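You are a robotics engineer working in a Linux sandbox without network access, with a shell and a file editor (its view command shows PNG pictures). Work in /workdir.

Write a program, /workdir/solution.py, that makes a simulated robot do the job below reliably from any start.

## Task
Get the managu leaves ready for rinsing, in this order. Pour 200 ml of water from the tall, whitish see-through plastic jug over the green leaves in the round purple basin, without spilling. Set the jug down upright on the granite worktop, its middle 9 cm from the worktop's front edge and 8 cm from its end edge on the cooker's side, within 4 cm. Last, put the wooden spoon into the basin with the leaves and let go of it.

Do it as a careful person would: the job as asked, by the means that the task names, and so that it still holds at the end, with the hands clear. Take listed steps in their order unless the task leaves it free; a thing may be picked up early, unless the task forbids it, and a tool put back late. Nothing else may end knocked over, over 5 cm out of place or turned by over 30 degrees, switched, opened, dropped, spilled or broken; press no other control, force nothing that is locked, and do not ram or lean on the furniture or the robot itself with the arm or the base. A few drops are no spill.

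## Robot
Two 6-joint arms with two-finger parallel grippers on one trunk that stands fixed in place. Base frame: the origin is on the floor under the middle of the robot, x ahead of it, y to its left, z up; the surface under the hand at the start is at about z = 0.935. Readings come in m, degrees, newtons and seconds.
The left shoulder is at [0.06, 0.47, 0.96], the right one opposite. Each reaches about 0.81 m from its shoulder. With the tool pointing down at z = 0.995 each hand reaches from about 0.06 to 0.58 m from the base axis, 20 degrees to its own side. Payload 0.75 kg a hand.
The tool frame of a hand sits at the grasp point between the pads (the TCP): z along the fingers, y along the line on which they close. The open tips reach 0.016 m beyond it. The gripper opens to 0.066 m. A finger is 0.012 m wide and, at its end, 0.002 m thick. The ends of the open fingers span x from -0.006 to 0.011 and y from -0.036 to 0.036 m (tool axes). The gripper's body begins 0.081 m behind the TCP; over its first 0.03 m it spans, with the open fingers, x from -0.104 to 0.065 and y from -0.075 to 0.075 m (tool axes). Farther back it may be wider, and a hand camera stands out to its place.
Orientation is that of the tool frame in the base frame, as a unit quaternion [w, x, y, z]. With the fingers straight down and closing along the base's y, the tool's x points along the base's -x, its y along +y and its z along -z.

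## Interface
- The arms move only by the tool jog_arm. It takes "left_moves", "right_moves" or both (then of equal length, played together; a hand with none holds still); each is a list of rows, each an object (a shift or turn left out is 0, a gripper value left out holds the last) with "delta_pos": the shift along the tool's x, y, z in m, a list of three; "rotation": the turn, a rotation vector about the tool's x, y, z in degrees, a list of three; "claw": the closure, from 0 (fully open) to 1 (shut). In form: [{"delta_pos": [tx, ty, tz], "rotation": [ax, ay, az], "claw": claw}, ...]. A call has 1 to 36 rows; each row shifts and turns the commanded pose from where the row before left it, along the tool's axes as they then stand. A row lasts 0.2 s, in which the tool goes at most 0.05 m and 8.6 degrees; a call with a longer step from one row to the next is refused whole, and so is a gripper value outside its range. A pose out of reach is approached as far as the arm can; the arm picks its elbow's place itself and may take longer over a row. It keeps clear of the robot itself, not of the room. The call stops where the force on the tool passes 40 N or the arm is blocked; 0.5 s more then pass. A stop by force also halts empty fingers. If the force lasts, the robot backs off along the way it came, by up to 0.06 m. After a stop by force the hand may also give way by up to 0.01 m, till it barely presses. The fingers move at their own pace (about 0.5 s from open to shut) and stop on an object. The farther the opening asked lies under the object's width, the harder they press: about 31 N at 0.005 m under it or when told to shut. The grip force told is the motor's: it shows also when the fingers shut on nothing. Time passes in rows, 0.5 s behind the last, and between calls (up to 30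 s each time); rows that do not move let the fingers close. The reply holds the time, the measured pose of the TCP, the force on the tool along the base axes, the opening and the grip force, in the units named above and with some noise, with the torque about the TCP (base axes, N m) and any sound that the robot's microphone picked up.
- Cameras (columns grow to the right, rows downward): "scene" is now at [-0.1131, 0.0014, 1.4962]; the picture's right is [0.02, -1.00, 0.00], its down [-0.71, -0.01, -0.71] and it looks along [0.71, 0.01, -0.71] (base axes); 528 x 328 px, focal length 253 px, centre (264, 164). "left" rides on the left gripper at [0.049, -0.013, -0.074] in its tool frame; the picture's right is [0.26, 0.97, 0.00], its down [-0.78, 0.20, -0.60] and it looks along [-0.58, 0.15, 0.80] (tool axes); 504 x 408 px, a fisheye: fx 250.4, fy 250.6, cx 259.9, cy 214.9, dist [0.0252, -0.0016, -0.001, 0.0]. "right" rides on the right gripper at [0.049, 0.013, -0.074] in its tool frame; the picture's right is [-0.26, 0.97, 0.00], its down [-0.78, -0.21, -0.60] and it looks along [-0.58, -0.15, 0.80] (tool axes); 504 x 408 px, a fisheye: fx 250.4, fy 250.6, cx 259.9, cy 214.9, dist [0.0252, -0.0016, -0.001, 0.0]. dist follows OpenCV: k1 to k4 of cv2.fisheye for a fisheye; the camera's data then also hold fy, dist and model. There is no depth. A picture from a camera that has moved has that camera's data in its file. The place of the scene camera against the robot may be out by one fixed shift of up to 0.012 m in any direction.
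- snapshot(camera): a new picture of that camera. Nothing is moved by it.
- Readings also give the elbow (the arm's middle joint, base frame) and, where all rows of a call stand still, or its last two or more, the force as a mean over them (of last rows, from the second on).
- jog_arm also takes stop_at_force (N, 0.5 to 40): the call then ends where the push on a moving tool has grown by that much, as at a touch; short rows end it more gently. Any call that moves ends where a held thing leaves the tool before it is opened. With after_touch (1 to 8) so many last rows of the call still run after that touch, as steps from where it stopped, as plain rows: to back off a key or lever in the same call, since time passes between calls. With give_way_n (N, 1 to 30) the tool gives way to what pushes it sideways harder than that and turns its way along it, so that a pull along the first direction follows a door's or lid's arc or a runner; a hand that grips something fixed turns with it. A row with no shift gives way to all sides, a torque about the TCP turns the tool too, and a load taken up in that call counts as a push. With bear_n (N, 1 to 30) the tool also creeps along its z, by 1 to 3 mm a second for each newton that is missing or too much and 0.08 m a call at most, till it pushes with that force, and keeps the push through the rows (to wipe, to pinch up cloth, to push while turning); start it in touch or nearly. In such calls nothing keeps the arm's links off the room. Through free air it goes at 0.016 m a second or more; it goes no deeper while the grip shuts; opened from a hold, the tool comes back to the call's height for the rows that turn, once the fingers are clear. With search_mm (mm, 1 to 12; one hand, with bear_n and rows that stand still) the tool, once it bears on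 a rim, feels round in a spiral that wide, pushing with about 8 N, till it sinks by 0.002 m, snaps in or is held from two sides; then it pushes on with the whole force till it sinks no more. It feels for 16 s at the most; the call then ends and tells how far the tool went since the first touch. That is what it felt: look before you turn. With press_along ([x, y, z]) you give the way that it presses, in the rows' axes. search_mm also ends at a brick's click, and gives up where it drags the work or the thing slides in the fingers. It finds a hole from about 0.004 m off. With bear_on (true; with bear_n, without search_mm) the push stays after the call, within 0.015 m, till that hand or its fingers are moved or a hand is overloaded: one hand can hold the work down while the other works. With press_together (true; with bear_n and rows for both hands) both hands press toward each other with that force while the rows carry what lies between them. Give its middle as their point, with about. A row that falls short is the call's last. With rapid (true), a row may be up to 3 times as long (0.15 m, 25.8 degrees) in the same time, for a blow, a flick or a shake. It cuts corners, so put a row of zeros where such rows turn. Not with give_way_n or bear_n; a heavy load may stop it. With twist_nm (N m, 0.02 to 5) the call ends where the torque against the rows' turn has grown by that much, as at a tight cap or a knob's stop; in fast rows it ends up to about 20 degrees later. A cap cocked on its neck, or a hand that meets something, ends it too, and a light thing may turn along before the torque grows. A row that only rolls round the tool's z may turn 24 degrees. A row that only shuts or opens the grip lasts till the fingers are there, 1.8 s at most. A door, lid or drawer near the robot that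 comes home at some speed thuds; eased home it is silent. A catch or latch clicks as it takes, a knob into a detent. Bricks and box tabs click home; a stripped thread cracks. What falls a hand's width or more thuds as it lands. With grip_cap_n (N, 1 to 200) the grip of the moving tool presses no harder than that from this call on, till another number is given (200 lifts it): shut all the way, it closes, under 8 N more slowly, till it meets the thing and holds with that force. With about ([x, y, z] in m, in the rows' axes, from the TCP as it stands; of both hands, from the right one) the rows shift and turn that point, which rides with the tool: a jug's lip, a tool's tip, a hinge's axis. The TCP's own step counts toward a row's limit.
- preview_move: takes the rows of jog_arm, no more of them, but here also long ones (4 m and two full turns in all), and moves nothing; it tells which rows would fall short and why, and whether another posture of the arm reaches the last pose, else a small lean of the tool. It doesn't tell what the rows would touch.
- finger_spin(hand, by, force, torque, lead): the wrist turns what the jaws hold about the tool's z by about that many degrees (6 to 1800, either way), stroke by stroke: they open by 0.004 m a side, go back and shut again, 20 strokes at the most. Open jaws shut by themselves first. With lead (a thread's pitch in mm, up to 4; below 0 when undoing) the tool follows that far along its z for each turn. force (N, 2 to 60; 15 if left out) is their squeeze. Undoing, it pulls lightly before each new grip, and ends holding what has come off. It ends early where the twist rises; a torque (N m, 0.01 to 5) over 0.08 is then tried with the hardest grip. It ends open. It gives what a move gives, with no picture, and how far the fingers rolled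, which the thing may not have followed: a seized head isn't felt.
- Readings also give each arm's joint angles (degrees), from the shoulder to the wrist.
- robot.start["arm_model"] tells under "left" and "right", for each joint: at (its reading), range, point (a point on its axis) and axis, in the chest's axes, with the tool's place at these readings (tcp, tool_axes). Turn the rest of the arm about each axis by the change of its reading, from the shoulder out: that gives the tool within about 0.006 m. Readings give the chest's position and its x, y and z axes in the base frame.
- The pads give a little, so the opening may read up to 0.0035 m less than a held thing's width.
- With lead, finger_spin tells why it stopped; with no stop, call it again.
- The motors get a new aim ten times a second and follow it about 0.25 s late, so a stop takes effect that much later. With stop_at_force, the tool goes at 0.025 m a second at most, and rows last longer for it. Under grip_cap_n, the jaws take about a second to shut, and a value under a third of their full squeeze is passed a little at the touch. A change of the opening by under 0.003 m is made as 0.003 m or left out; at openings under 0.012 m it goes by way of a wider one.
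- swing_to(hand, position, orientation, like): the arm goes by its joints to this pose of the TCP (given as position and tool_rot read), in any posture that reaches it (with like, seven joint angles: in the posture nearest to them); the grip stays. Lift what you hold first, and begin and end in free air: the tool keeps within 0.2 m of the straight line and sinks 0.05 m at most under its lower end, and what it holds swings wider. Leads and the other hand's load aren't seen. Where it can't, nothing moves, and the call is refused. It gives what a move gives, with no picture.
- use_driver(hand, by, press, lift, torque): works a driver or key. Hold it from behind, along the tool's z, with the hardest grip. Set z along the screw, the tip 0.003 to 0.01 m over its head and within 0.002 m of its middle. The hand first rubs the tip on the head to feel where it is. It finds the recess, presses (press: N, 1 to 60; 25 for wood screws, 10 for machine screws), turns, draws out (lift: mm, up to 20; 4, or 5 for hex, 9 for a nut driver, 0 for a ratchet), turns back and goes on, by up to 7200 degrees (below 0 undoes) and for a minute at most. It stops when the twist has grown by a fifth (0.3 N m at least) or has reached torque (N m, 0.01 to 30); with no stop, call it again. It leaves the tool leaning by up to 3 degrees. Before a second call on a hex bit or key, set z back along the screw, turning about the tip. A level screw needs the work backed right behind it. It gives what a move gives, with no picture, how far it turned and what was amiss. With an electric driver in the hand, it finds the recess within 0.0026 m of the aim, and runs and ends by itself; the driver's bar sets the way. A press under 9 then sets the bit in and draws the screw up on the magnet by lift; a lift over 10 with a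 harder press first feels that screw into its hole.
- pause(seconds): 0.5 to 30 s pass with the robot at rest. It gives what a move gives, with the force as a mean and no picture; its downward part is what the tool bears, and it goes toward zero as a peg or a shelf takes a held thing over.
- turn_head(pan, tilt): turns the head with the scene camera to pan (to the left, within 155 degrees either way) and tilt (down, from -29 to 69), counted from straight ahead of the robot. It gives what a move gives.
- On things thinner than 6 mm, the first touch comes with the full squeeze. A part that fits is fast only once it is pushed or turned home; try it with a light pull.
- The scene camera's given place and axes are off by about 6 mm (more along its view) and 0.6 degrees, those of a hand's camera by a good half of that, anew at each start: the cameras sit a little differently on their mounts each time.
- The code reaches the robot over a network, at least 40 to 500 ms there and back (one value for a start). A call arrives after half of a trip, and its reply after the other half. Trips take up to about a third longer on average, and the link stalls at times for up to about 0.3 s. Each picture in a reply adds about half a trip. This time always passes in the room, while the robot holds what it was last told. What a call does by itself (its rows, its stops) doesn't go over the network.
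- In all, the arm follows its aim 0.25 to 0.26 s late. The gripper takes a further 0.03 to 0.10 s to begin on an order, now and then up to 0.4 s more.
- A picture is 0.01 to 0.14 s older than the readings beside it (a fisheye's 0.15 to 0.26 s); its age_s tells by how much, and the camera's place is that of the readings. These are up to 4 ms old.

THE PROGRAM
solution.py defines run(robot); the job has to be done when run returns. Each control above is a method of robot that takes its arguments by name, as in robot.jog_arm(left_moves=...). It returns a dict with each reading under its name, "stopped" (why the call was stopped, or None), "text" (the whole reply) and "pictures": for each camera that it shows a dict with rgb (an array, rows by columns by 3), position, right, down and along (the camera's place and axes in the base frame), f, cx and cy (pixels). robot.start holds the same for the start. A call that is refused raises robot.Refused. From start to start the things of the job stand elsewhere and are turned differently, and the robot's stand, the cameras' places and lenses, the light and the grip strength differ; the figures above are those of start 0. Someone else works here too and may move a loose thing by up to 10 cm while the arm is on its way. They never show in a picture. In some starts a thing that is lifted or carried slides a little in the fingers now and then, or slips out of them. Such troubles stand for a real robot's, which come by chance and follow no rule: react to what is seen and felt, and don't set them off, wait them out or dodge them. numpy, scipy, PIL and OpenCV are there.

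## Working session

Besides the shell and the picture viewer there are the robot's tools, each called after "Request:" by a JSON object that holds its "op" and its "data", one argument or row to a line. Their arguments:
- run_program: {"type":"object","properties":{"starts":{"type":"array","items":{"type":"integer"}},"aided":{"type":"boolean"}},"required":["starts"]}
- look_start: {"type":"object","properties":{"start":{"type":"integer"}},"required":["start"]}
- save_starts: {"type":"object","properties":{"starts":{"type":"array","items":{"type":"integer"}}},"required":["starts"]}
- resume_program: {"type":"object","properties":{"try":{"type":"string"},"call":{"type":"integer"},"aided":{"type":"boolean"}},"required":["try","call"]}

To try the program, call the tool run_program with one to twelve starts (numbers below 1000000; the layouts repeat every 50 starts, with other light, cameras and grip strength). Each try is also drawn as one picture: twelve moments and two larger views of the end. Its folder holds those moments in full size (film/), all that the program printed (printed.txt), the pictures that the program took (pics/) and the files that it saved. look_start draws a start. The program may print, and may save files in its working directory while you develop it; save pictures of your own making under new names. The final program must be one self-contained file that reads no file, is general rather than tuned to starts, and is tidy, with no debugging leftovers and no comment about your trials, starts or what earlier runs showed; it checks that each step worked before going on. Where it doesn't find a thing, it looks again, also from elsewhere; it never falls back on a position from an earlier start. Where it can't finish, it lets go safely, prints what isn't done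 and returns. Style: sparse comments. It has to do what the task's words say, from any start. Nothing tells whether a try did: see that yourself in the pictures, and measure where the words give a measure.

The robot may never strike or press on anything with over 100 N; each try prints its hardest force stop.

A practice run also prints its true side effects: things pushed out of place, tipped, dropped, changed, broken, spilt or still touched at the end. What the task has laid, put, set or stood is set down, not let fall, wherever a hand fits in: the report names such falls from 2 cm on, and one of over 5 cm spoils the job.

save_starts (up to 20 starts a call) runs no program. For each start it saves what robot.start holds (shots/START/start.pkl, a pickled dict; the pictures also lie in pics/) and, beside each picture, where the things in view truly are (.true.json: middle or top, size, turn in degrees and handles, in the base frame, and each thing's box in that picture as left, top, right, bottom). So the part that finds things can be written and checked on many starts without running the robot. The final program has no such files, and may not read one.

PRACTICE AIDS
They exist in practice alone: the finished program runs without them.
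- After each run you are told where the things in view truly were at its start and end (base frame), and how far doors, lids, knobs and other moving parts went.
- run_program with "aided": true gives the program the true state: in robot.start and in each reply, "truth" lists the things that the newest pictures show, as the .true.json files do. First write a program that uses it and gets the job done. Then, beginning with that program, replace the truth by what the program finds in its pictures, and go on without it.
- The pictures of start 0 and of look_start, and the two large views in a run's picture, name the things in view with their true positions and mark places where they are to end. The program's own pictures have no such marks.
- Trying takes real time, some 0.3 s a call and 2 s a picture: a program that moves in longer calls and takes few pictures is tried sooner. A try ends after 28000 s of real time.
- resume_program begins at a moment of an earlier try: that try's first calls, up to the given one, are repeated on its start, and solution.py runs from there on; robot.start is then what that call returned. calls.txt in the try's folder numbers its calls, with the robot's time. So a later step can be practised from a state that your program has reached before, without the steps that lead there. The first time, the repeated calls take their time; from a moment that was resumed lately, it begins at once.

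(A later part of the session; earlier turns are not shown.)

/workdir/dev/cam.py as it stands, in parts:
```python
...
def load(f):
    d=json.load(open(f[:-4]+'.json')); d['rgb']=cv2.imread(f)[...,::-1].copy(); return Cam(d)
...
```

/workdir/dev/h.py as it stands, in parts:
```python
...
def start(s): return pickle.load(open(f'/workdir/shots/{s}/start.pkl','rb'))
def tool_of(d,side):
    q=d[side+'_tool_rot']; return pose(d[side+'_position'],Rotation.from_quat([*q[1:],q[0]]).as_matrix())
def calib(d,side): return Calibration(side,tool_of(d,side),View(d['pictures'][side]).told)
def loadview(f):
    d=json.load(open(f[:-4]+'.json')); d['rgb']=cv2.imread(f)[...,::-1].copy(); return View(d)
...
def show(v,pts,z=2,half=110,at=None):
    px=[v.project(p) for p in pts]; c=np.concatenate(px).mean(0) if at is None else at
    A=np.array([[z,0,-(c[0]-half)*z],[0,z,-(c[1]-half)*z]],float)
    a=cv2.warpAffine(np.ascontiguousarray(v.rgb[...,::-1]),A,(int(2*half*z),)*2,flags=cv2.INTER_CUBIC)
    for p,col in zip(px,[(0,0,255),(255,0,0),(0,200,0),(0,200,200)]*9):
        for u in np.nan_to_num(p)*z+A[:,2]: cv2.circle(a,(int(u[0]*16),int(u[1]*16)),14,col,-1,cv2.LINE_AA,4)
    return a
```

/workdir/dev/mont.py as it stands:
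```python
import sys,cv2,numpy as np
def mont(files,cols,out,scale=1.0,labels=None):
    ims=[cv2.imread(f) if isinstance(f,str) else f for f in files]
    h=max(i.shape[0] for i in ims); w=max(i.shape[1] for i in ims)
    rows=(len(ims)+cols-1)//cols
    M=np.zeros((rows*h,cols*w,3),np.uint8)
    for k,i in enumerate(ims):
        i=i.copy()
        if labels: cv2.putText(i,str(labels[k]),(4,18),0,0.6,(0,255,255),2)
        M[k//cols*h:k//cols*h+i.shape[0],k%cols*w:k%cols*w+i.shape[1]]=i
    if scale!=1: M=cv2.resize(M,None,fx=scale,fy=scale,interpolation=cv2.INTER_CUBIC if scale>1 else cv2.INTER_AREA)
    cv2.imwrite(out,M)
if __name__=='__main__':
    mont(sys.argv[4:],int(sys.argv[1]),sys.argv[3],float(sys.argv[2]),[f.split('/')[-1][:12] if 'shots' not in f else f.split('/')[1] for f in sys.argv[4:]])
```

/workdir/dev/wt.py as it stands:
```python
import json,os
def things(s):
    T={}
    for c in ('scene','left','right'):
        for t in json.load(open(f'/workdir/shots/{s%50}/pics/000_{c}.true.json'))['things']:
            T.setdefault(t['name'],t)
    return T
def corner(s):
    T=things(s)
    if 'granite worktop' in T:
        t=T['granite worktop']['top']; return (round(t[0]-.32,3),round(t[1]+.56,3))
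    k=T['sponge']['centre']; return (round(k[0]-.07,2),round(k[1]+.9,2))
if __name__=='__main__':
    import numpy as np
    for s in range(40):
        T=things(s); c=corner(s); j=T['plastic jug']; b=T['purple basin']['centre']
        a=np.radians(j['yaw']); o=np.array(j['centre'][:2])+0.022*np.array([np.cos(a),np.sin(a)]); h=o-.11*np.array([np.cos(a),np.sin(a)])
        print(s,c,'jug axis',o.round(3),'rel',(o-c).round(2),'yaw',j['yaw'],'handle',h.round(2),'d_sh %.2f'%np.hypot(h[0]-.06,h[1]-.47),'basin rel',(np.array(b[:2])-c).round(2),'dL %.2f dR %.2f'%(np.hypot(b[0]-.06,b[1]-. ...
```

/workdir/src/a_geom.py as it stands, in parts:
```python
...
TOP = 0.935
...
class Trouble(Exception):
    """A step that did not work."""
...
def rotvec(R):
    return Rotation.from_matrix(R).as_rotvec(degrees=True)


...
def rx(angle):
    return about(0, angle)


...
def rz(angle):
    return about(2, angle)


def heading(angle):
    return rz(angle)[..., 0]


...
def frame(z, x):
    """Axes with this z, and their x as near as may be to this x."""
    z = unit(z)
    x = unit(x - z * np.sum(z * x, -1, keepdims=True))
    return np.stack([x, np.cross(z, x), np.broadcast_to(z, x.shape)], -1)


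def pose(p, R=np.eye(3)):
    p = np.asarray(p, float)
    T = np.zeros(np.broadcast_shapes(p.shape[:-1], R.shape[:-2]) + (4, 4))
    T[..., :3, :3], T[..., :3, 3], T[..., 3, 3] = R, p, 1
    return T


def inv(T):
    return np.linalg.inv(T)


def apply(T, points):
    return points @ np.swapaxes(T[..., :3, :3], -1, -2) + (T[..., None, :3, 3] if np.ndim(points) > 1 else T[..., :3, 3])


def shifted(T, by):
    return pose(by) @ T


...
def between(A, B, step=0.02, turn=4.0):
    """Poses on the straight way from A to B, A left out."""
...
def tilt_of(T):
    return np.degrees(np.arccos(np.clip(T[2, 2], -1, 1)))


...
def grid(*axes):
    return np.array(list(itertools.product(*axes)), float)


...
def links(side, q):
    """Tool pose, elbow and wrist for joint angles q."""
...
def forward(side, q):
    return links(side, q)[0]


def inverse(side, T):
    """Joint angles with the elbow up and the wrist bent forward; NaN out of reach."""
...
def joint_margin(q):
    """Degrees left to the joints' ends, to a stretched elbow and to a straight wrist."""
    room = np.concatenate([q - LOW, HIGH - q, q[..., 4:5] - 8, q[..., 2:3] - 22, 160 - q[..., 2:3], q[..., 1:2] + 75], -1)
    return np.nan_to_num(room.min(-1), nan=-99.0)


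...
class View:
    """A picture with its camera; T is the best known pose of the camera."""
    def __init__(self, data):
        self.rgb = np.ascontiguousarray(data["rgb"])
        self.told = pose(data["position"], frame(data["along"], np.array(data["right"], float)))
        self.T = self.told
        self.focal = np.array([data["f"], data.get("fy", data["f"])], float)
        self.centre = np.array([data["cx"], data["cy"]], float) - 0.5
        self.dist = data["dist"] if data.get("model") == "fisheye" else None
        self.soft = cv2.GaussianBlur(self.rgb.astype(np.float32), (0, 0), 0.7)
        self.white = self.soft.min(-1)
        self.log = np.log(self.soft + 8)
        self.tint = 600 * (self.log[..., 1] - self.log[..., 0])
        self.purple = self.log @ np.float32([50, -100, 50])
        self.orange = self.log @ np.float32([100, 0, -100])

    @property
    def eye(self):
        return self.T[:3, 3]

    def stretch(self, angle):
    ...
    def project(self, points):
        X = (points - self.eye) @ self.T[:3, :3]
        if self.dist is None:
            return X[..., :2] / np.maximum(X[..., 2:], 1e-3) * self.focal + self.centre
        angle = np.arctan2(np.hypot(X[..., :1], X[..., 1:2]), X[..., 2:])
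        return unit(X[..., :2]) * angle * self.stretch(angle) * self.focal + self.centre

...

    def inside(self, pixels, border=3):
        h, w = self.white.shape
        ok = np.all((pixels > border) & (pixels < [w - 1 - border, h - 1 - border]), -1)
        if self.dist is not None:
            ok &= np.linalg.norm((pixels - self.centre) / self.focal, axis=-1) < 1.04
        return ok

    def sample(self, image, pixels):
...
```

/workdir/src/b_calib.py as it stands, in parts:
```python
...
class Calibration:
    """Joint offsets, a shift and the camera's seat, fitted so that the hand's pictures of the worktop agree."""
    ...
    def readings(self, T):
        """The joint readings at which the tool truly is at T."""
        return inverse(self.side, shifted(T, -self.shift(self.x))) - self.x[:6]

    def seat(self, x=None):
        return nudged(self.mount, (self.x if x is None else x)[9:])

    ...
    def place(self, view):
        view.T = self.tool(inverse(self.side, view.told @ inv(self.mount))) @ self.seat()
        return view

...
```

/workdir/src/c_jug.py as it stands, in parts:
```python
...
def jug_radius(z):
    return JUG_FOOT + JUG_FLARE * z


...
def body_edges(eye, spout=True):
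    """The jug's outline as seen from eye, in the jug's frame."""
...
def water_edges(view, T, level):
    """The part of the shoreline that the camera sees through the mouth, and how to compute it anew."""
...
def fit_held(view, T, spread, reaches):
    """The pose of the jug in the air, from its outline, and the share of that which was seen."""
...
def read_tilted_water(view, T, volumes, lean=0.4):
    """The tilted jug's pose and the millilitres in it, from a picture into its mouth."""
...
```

```bash
cd /workdir; cat > dev/t.py <<'E'
exec(open('/workdir/dev/h.py').read())
L=pickle.load(open('runs/009_start0/log.pkl','rb'))
ims=[];T=None;V=400;E=None
for tag,a,d in L[5:]:
    if 'right' in d['pictures']:
        v=View(d['pictures']['right']); t=[t for t in d['truth'] if t['name']=='plastic jug'][0]
        R=rz(t['yaw'])@ry(t['tilt']); T0=pose(t['centre'],R)@pose([.0166,0,-.106])
        if E is None:
            best=max(((fit_held(v,shifted(T0,v.T[:3,:3]@[x,y,0]),[.01,3],(8,5,3,2))) for x in np.arange(-.03,.031,.01) for y in np.arange(-.03,.031,.01)),key=lambda r:r[1])
            E=best[0]@inv(T0); print(best[1],(best[0]-T0)[:3,3],rotvec(E[:3,:3]))
        T,sh=fit_held(v,E@T0,[.01,3],(6,4,3,2))
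        T,V,sh,x=read_tilted_water(v,T,np.arange(100,500,15),3)
        lev=x[8]; crest=apply(T,np.array([jug_radius(.17)-.002,0,.17]))[2]
        print(tag,t['tilt'],'tilt %.2f V %.0f'%(tilt_of(T),V),np.round(sh,2),x[6:8].round(2),'head %.1f'%((lev-crest)*1e3),(T[:3,3]-T0[:3,3]).round(3))
        if tag in ('60',70,74,76,78,80):
            ims.append(show(v,[apply(T,body_edges(apply(inv(T),v.eye)).points),water_edges(v,T,lev)[0].points],z=3,half=100,at=[285,90]))
mont(ims,3,'dev/a.png')
E
python3 dev/t.py
```

```text
0.75 [ 0.0176 -0.0078 -0.0161] [-2.8439 -9.2424 -1.6491]
60 64 tilt 61.12 V 337 [0.9  0.92] [0.05 1.99] head -15.6 [-0.003 -0.002 -0.03 ]
68 67 tilt 64.55 V 340 [0.89 0.99] [1.47 4.83] head -8.2 [-0.005 -0.    -0.03 ]
69 68 tilt 65.12 V 345 [0.96 1.  ] [1.34 4.26] head -6.9 [-0.003 -0.001 -0.031]
70 68 tilt 65.33 V 349 [0.92 0.98] [1.01 4.63] head -6.3 [-0.003 -0.001 -0.031]
71 69 tilt 66.21 V 351 [0.9 1. ] [1.64 4.85] head -4.4 [-0.001 -0.001 -0.031]
72 69 tilt 65.70 V 360 [0.89 0.99] [1.37 4.56] head -4.8 [-0.001 -0.001 -0.033]
73 70 tilt 66.87 V 352 [0.9  0.91] [1.65 4.21] head -3.1 [-0.    -0.002 -0.032]
74 71 tilt 67.09 V 370 [0.92 0.94] [1.51 4.73] head -1.6 [ 0.001 -0.002 -0.035]
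75 72 tilt 68.82 V 342 [0.92 0.97] [1.52 4.77] head -0.4 [-0.001 -0.    -0.032]
76 73 tilt 69.76 V 316 [0.86 0.93] [1.96 4.4 ] head -0.3 [-0.    -0.001 -0.033]
77 74 tilt 71.00 V 292 [0.9  0.92] [1.58 4.  ] head 0.1 [ 0.001 -0.001 -0.032]
78 75 tilt 72.26 V 259 [0.88 0.93] [2.03 4.49] head 0.2 [ 0.002 -0.    -0.031]
79 76 tilt 73.53 V 232 [0.83 1.  ] [1.97 4.27] head 0.4 [ 0.003 -0.001 -0.03 ]
80 77 tilt 75.73 V 414 [0.86 0.39] [-1.85 -3.05] head 14.6 [-0.001  0.001 -0.026]
```

View /workdir/dev/a.png

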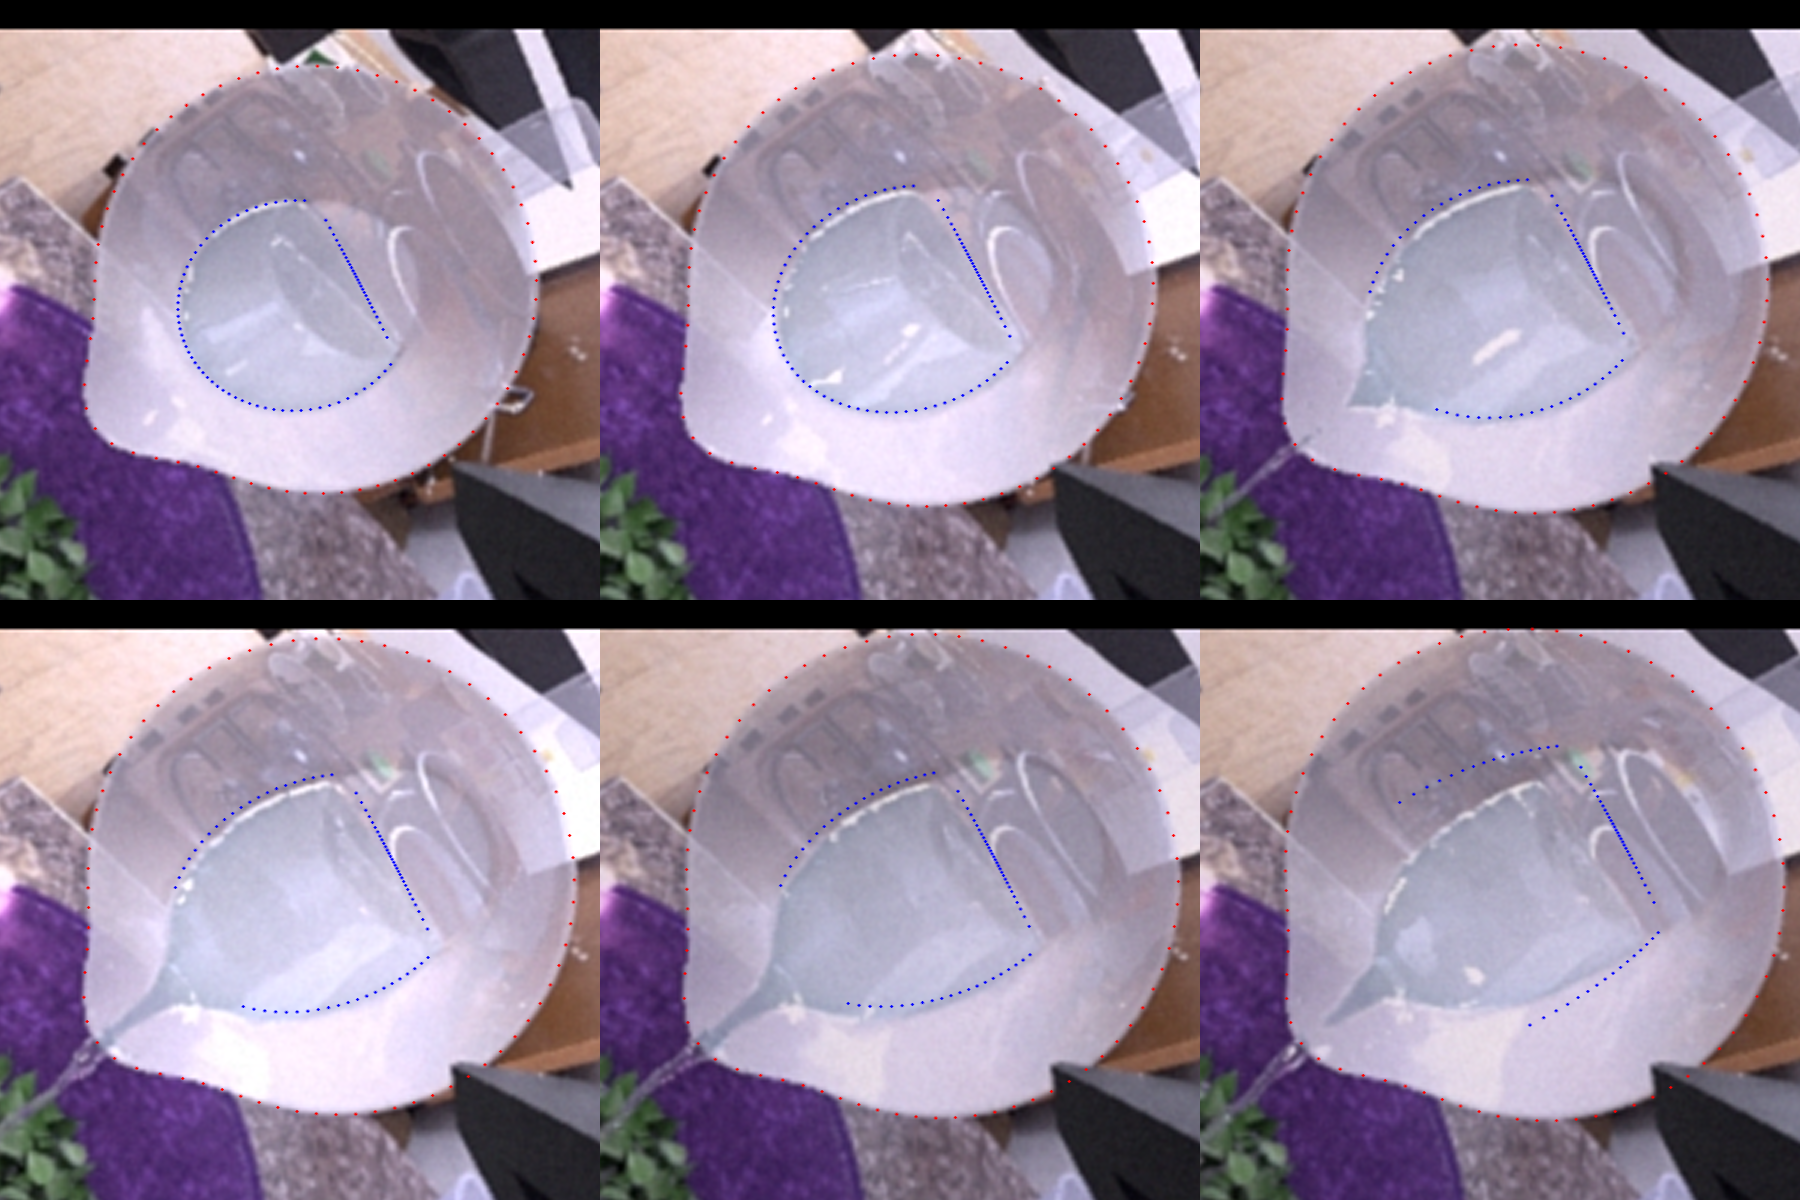

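```bash
cd /workdir; ls runs; ls runs/006*/pics runs/007*/pics | grep left.png | tr '\n' ' '; python3 dev/mont.py 4 0.9 dev/a.png $(ls runs/00[67]*/pics/*left.png | grep -v 000_ | tail -8)
```

```text
003_start0
004_start0
005_start0
005_start10
005_start27
006_start0
007_start0
008_start0
009_start0
010_start0
000_left.png 003_left.png 008_left.png 011_left.png 014_left.png 000_left.png 
```

View /workdir/dev/a.png

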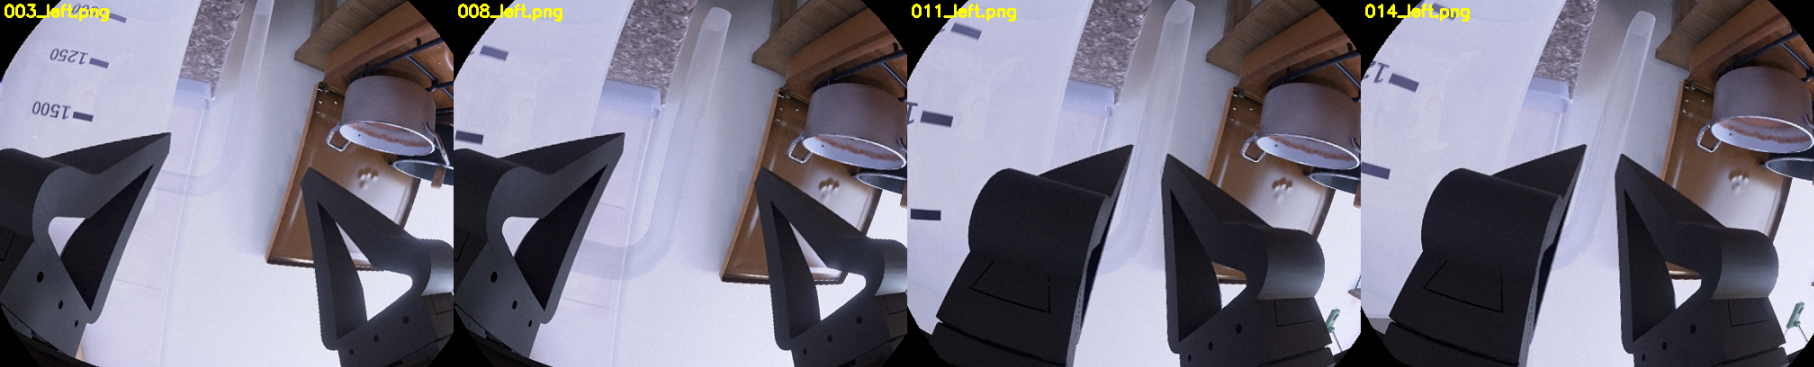

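```bash
cd /workdir; cat > src/e_arm.py <<'E'


# ---------------------------------------------------------------- keeping clear

FULL_OPENING = 0.066
FINGER = np.array([[0.016, -0.007, 0.011, 0.003], [-0.008, -0.014, 0.016, 0.014],
                   [-0.032, -0.022, 0.024, 0.032], [-0.056, -0.028, 0.028, 0.042]])
HAND = np.concatenate([grid(np.linspace(-0.045, 0.045, 4), np.linspace(-0.075, 0.075, 7), [-0.081, -0.11]),
                       grid([0.045, 0.068], [-0.03, 0, 0.03], [-0.062, -0.1]),
                       grid([-0.075, -0.105, -0.13], [-0.028, 0, 0.028], [-0.09, -0.125, -0.16]),
                       grid([-0.045, 0, 0.045], [-0.045, 0, 0.045], [-0.14, -0.19, -0.24])])


def finger_points(opening, side):
    return np.array([[x, side * (opening / 2 + y), z] for z, *xs, thick in FINGER for x in xs for y in (0, thick)])


def hand_points(opening):
    """Points on the hand; without its fingers if opening is None."""
    return HAND if opening is None else np.concatenate([HAND, finger_points(opening, 1), finger_points(opening, -1)])


def ring_gap(points, middle, inner, outer, height):
    away = np.hypot(points[..., 0] - middle[0], points[..., 1] - middle[1])
    side, above = np.maximum(inner - away, away - outer), points[..., 2] - TOP - height
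    return np.where((side > 0) & (above > 0), np.hypot(side, above), np.maximum(side, above))


class Room:
    """Where the things of the job are, and how far points are from them and from the other things."""

    LOW_CLUTTER, BACK_CLUTTER, TALL_CLUTTER = 0.085, 0.16, 0.26

    def __init__(self):
        self.corner = self.basin = self.jug = self.spoon = None
        self.jug_turn_known = False

    def basin_gap(self, points):
        return ring_gap(points, self.basin, -1, BASIN_RIM, BASIN_HEIGHT)

    def jug_gap(self, points):
        if not self.jug_turn_known:
            return ring_gap(points, self.jug[:3, 3], -1, 0.115, JUG_HEIGHT)
        parts = [(0, 0.063), (0.06, 0.02), (-0.075, 0.015), (-0.1, 0.015)]
        return np.min([ring_gap(points, apply(self.jug, heading(0) * x), -1, r, JUG_HEIGHT) for x, r in parts], 0)

    def kitchen_gap(self, points):
        """To the wall, and to what stands along the back and at the far end of the worktop."""
        x, y, z = np.moveaxis(points - self.corner, -1, 0)
        back = np.maximum(np.maximum(0.32 - x, y + 0.22), z - self.BACK_CLUTTER)
        far = np.maximum(np.maximum(0.25 - x, y + 0.86), z - self.TALL_CLUTTER)
        return np.minimum(np.minimum(back, far), 0.55 - x)

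    def gap(self, points):
        """For a hand on its way."""
        gap = np.minimum(self.kitchen_gap(points), points[..., 2] - TOP - self.LOW_CLUTTER)
        gap = np.minimum(gap, self.basin_gap(points))
        return gap if self.jug is None else np.minimum(gap, self.jug_gap(points))

    def gap_without_jug(self, points):
        gap = np.minimum(self.kitchen_gap(points), points[..., 2] - TOP - 0.06)
        return np.minimum(gap, self.basin_gap(points))

    def gap_at_spoon(self, points):
        """The hand may go down along the spoon, and into the basin."""
        x, y, z = np.moveaxis(apply(inv(self.spoon), points), -1, 0)
        lane = np.minimum(0.06 - np.abs(y), SPOON_LENGTH / 2 + 0.03 - np.abs(x))
        away = np.linalg.norm((points - self.basin)[..., :2], axis=-1)
        height = points[..., 2] - TOP
        low = np.max([height - self.LOW_CLUTTER, lane, np.minimum(BASIN_RIM + 0.04 - away, height - LEAVES_HEIGHT)], 0)
        wall = ring_gap(points, self.basin, BASIN_RIM - 0.02, BASIN_RIM, BASIN_HEIGHT)
        return np.min([low, wall, self.kitchen_gap(points), self.jug_gap(points)], 0)


# ---------------------------------------------------------------- an arm

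class Arm:
    def __init__(self, robot, side, room):
        self.robot, self.side, self.room = robot, side, room
        self.note(robot.start)
        self.home = self.q
        self.calibration = Calibration(side, self.told, View(robot.start["pictures"][side]).told)

    def note(self, reply):
        w, *xyz = reply[self.side + "_tool_rot"]
        self.told = pose(reply[self.side + "_position"], Rotation.from_quat([*xyz, w]).as_matrix())
        self.q = inverse(self.side, self.told)
        self.opening = reply[self.side + "_opening"]
        self.force = np.array(reply[self.side + "_ft_force"])
        return reply.get("stopped")

    @property
    def tool(self):
        return self.calibration.tool(self.q)

    def jog(self, rows, **options):
        return self.note(self.robot.jog_arm(**{self.side + "_moves": rows}, **options))

    def grip(self, opening, **options):
        self.jog([{"claw": 1 - opening / FULL_OPENING}] * 3, **options)

    def follow(self, path, step=0.035, turn=7.0, rest=0, **options):
        """Go along these joint readings; returns why the arm stopped, if it did."""
        path = np.concatenate([[self.q], path])
        if np.isnan(path).any():
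            raise Trouble(f"the {self.side} hand cannot reach that far")
        T = forward(self.side, path)
        cost = np.maximum(np.linalg.norm(np.diff(T[:, :3, 3], axis=0), axis=1) / step,
                          np.linalg.norm(rotvec(T[1:, :3, :3] @ np.swapaxes(T[:-1, :3, :3], 1, 2)), axis=1) / turn)
        way = np.concatenate([[0], np.cumsum(cost + 1e-9)])
        count = int(way[-1]) + 1 + 2 * (way[-1] > 2)
        speed = np.minimum(np.minimum(np.arange(1, count + 1), np.arange(count, 0, -1)), 3)
        marks = np.cumsum(speed) / speed.sum() * way[-1]
        poses = forward(self.side, np.stack([np.interp(marks, way, joint) for joint in path.T], -1))
        parts = np.array_split(np.arange(count), 1 + (count - 1) // (34 - rest))
        for part in parts:
            steps = inv(np.concatenate([[T[0] if part[0] == 0 else poses[part[0] - 1]], poses[part[:-1]]])) @ poses[part]
            rows = [{"delta_pos": S[:3, 3].tolist(), "rotation": rotvec(S[:3, :3]).tolist()} for S in steps]
            stopped = self.jog(rows + [{}] * rest * (part is parts[-1]), **options)
            if stopped:
                return stopped

    def line(self, *poses):
        """Joint readings along straight lines from here through these poses."""
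        return self.calibration.readings(np.concatenate([between(A, B) for A, B in zip((self.tool,) + poses, poses)]))

    def move(self, *poses, **pace):
        stopped = self.follow(self.line(*poses), **pace)
        if stopped:
            raise Trouble(f"the {self.side} hand was stopped: {stopped}")

    def settle(self, T, near=0.0015, tries=3):
        """The joints are soft: go on asking for what is missing."""
        for _ in range(tries):
            error = inv(T) @ self.tool
            if np.linalg.norm(error[:3, 3]) < near and np.linalg.norm(rotvec(error[:3, :3])) < near * 600:
                break
            self.move(T, step=0.008, turn=2)

    def clearance(self, q, gap=None, opening=FULL_OPENING):
        """The least distance of the hand and the forearm from things, for each set of joint readings."""
        gap = gap or self.room.gap
        _, elbow, wrist = links(self.side, q)
        forearm = elbow[..., None, :] + np.linspace(0, 1, 6)[:, None] * (wrist - elbow)[..., None, :]
        hand = apply(self.calibration.tool(q), hand_points(opening))
        return np.nan_to_num(np.minimum(gap(hand).min(-1), gap(forearm).min(-1) - 0.04), nan=-1.0)

    def route(self, goal, clearance=None, margin=0.03):
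        """A way through free air to these joint readings, or None."""
        clearance = clearance or self.clearance
        need = min(margin, clearance(np.array([self.q, goal])).min() - 0.003)
        chance = np.random.default_rng(0)
        t = np.linspace(0, 1, 13)[1:, None]
        for spread in (0, 0.25, 0.5, 1, 1.5, 2):
            count = 80 if spread else 1
            detour = spread * ([0, -12, -12, 0, 0, 0] + chance.normal(size=(count, 1, 6)) * [8, 8, 10, 12, 12, 0])
            vias = self.q + chance.uniform(0, 0.3, (count, 2, 1)) * [[1], [-1]] * (goal - self.q) + [[0], [1]] * (goal - self.q)
            stops = np.concatenate([np.tile(self.q, (count, 1, 1)), vias + detour, np.tile(goal, (count, 1, 1))], 1)
            paths = (stops[:, :-1, None] + t * np.diff(stops, axis=1)[:, :, None]).reshape(count, -1, 6)
            paths = paths[joint_margin(paths).min(1) > min(3, joint_margin(self.q) - 1)]
            if len(paths):
                gaps = clearance(paths).min(1)
                if gaps.max() >= need:
                    return paths[np.argmax(np.minimum(gaps, 2 * margin))]

    def travel(self, goal, clearance=None, **pace):
        path = self.route(goal, clearance)
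        if path is None:
            raise Trouble(f"there is no free way for the {self.side} hand")
        stopped = self.follow(path, **pace)
        if stopped:
            raise Trouble(f"the {self.side} hand was stopped: {stopped}")

    def look(self, calibrate=False):
        view = View(self.robot.snapshot(camera=self.side)["pictures"][self.side])
        self.calibration.place(view)
        tool = view.T @ inv(self.calibration.seat())
        view.hide([apply(tool, finger_points(self.opening, side)) for side in (1, -1)])
        if calibrate:
            self.calibration.add(view)
        return view

    def viewpoints(self, target, eyes, above=(12, 26)):
        """Joint readings that put the camera at one of the eyes, with the target above the fingers."""
        turns = np.array([rz(roll) @ rx(-angle) for roll in range(0, 360, 20) for angle in above])
        cameras = pose(eyes[:, None], frame(target - eyes, np.array([0.6, 0.8, 0]))[:, None] @ turns).reshape(-1, 4, 4)
        q = self.calibration.readings(cameras @ inv(self.calibration.seat()))
        q = q[joint_margin(q) > 10]
        return q[self.clearance(q) > 0.04]

    def survey(self, target, eyes, count):
        """Pictures of the target with the wrist bent in ways as different as may be."""
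        q = self.viewpoints(target, eyes)
        for _ in range(count):
            used = np.array(self.calibration.joints + [self.home])
            fresh = np.linalg.norm((q[:, None] - used) * [2, 1, 1, 1, 1.3, 0.5], axis=-1).min(1)
            order = np.argsort(np.abs(q - self.q).max(1) * 0.15 - np.minimum(fresh, 70))
            goal = next((g for g in q[order[:8]] if self.clearance(g) > 0.03 and self.route(g) is not None), None)
            if goal is None:
                return
            self.travel(goal, rest=2)
            yield self.look(calibrate=True)
E
python3 - <<'E'
p='/workdir/src/a_geom.py'; s=open(p).read()
s=s.replace("""    def inside(self, pixels, border=3):
        h, w = self.white.shape
        ok = np.all((pixels > border) & (pixels < [w - 1 - border, h - 1 - border]), -1)
        if self.dist is not None:
            ok &= np.linalg.norm((pixels - self.centre) / self.focal, axis=-1) < 1.04
        return ok
""","""    def hide(self, solids):
        \"\"\"Leave out of the picture what lies behind these sets of points.\"\"\"
        for points in solids:
            lines = np.linspace(0, 1, 5)[:, None, None, None] * (points[:, None] - points) + points
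            hull = cv2.convexHull(np.round(self.project(lines.reshape(-1, 3))).astype(np.int32))
            cv2.fillConvexPoly(self.seen, hull, 0)
            cv2.polylines(self.seen, [hull], True, 0, 12)

    def inside(self, pixels):
        column, row = np.moveaxis(np.clip(np.nan_to_num(pixels), 0, np.array(self.seen.shape[::-1]) - 1).astype(int), -1, 0)
        return self.seen[row, column] > 0
""")
s=s.replace("""        self.orange = self.log @ np.float32([100, 0, -100])
""","""        self.orange = self.log @ np.float32([100, 0, -100])
        self.seen = np.pad(np.ones(np.array(self.white.shape) - 6, np.uint8), 3)
        if self.dist is not None:
            rows, columns = np.indices(self.seen.shape)
            self.seen[np.hypot(columns - self.centre[0], rows - self.centre[1]) > 1.04 * self.focal[0]] = 0
""")
open(p,'w').write(s)
E
cat > dev/t.py <<'E'
exec(open('/workdir/dev/h.py').read())
ims=[]
d=start(0)
for f,side,op in (('shots/0/pics/000_left.png','left',.066),('shots/5/pics/000_right.png','right',.066),('runs/006_start0/pics/011_left.png','left',.014)):
    v=loadview(f); c=calib(d,side); tool=v.T@inv(c.seat())
    P=[apply(tool,finger_points(op,s)) for s in (1,-1)]; v.hide(P)
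    a=v.rgb[...,::-1].copy(); a[v.seen==0,2]=a[v.seen==0,2]//2+90
    for p in v.project(np.concatenate(P)): cv2.circle(a,tuple(p.astype(int)),2,(0,255,0),-1)
    ims.append(a)
for s in (3,6,11):
    d=start(s); v=View(d['pictures']['scene']); side='left' if s==6 else 'right'
    ims.append(show(v,[apply(tool_of(d,side),hand_points(.066))],z=3,half=68))
mont(ims,3,'dev/a.png',1.2)
E
python3 dev/t.py
```

```text
(no output)
```

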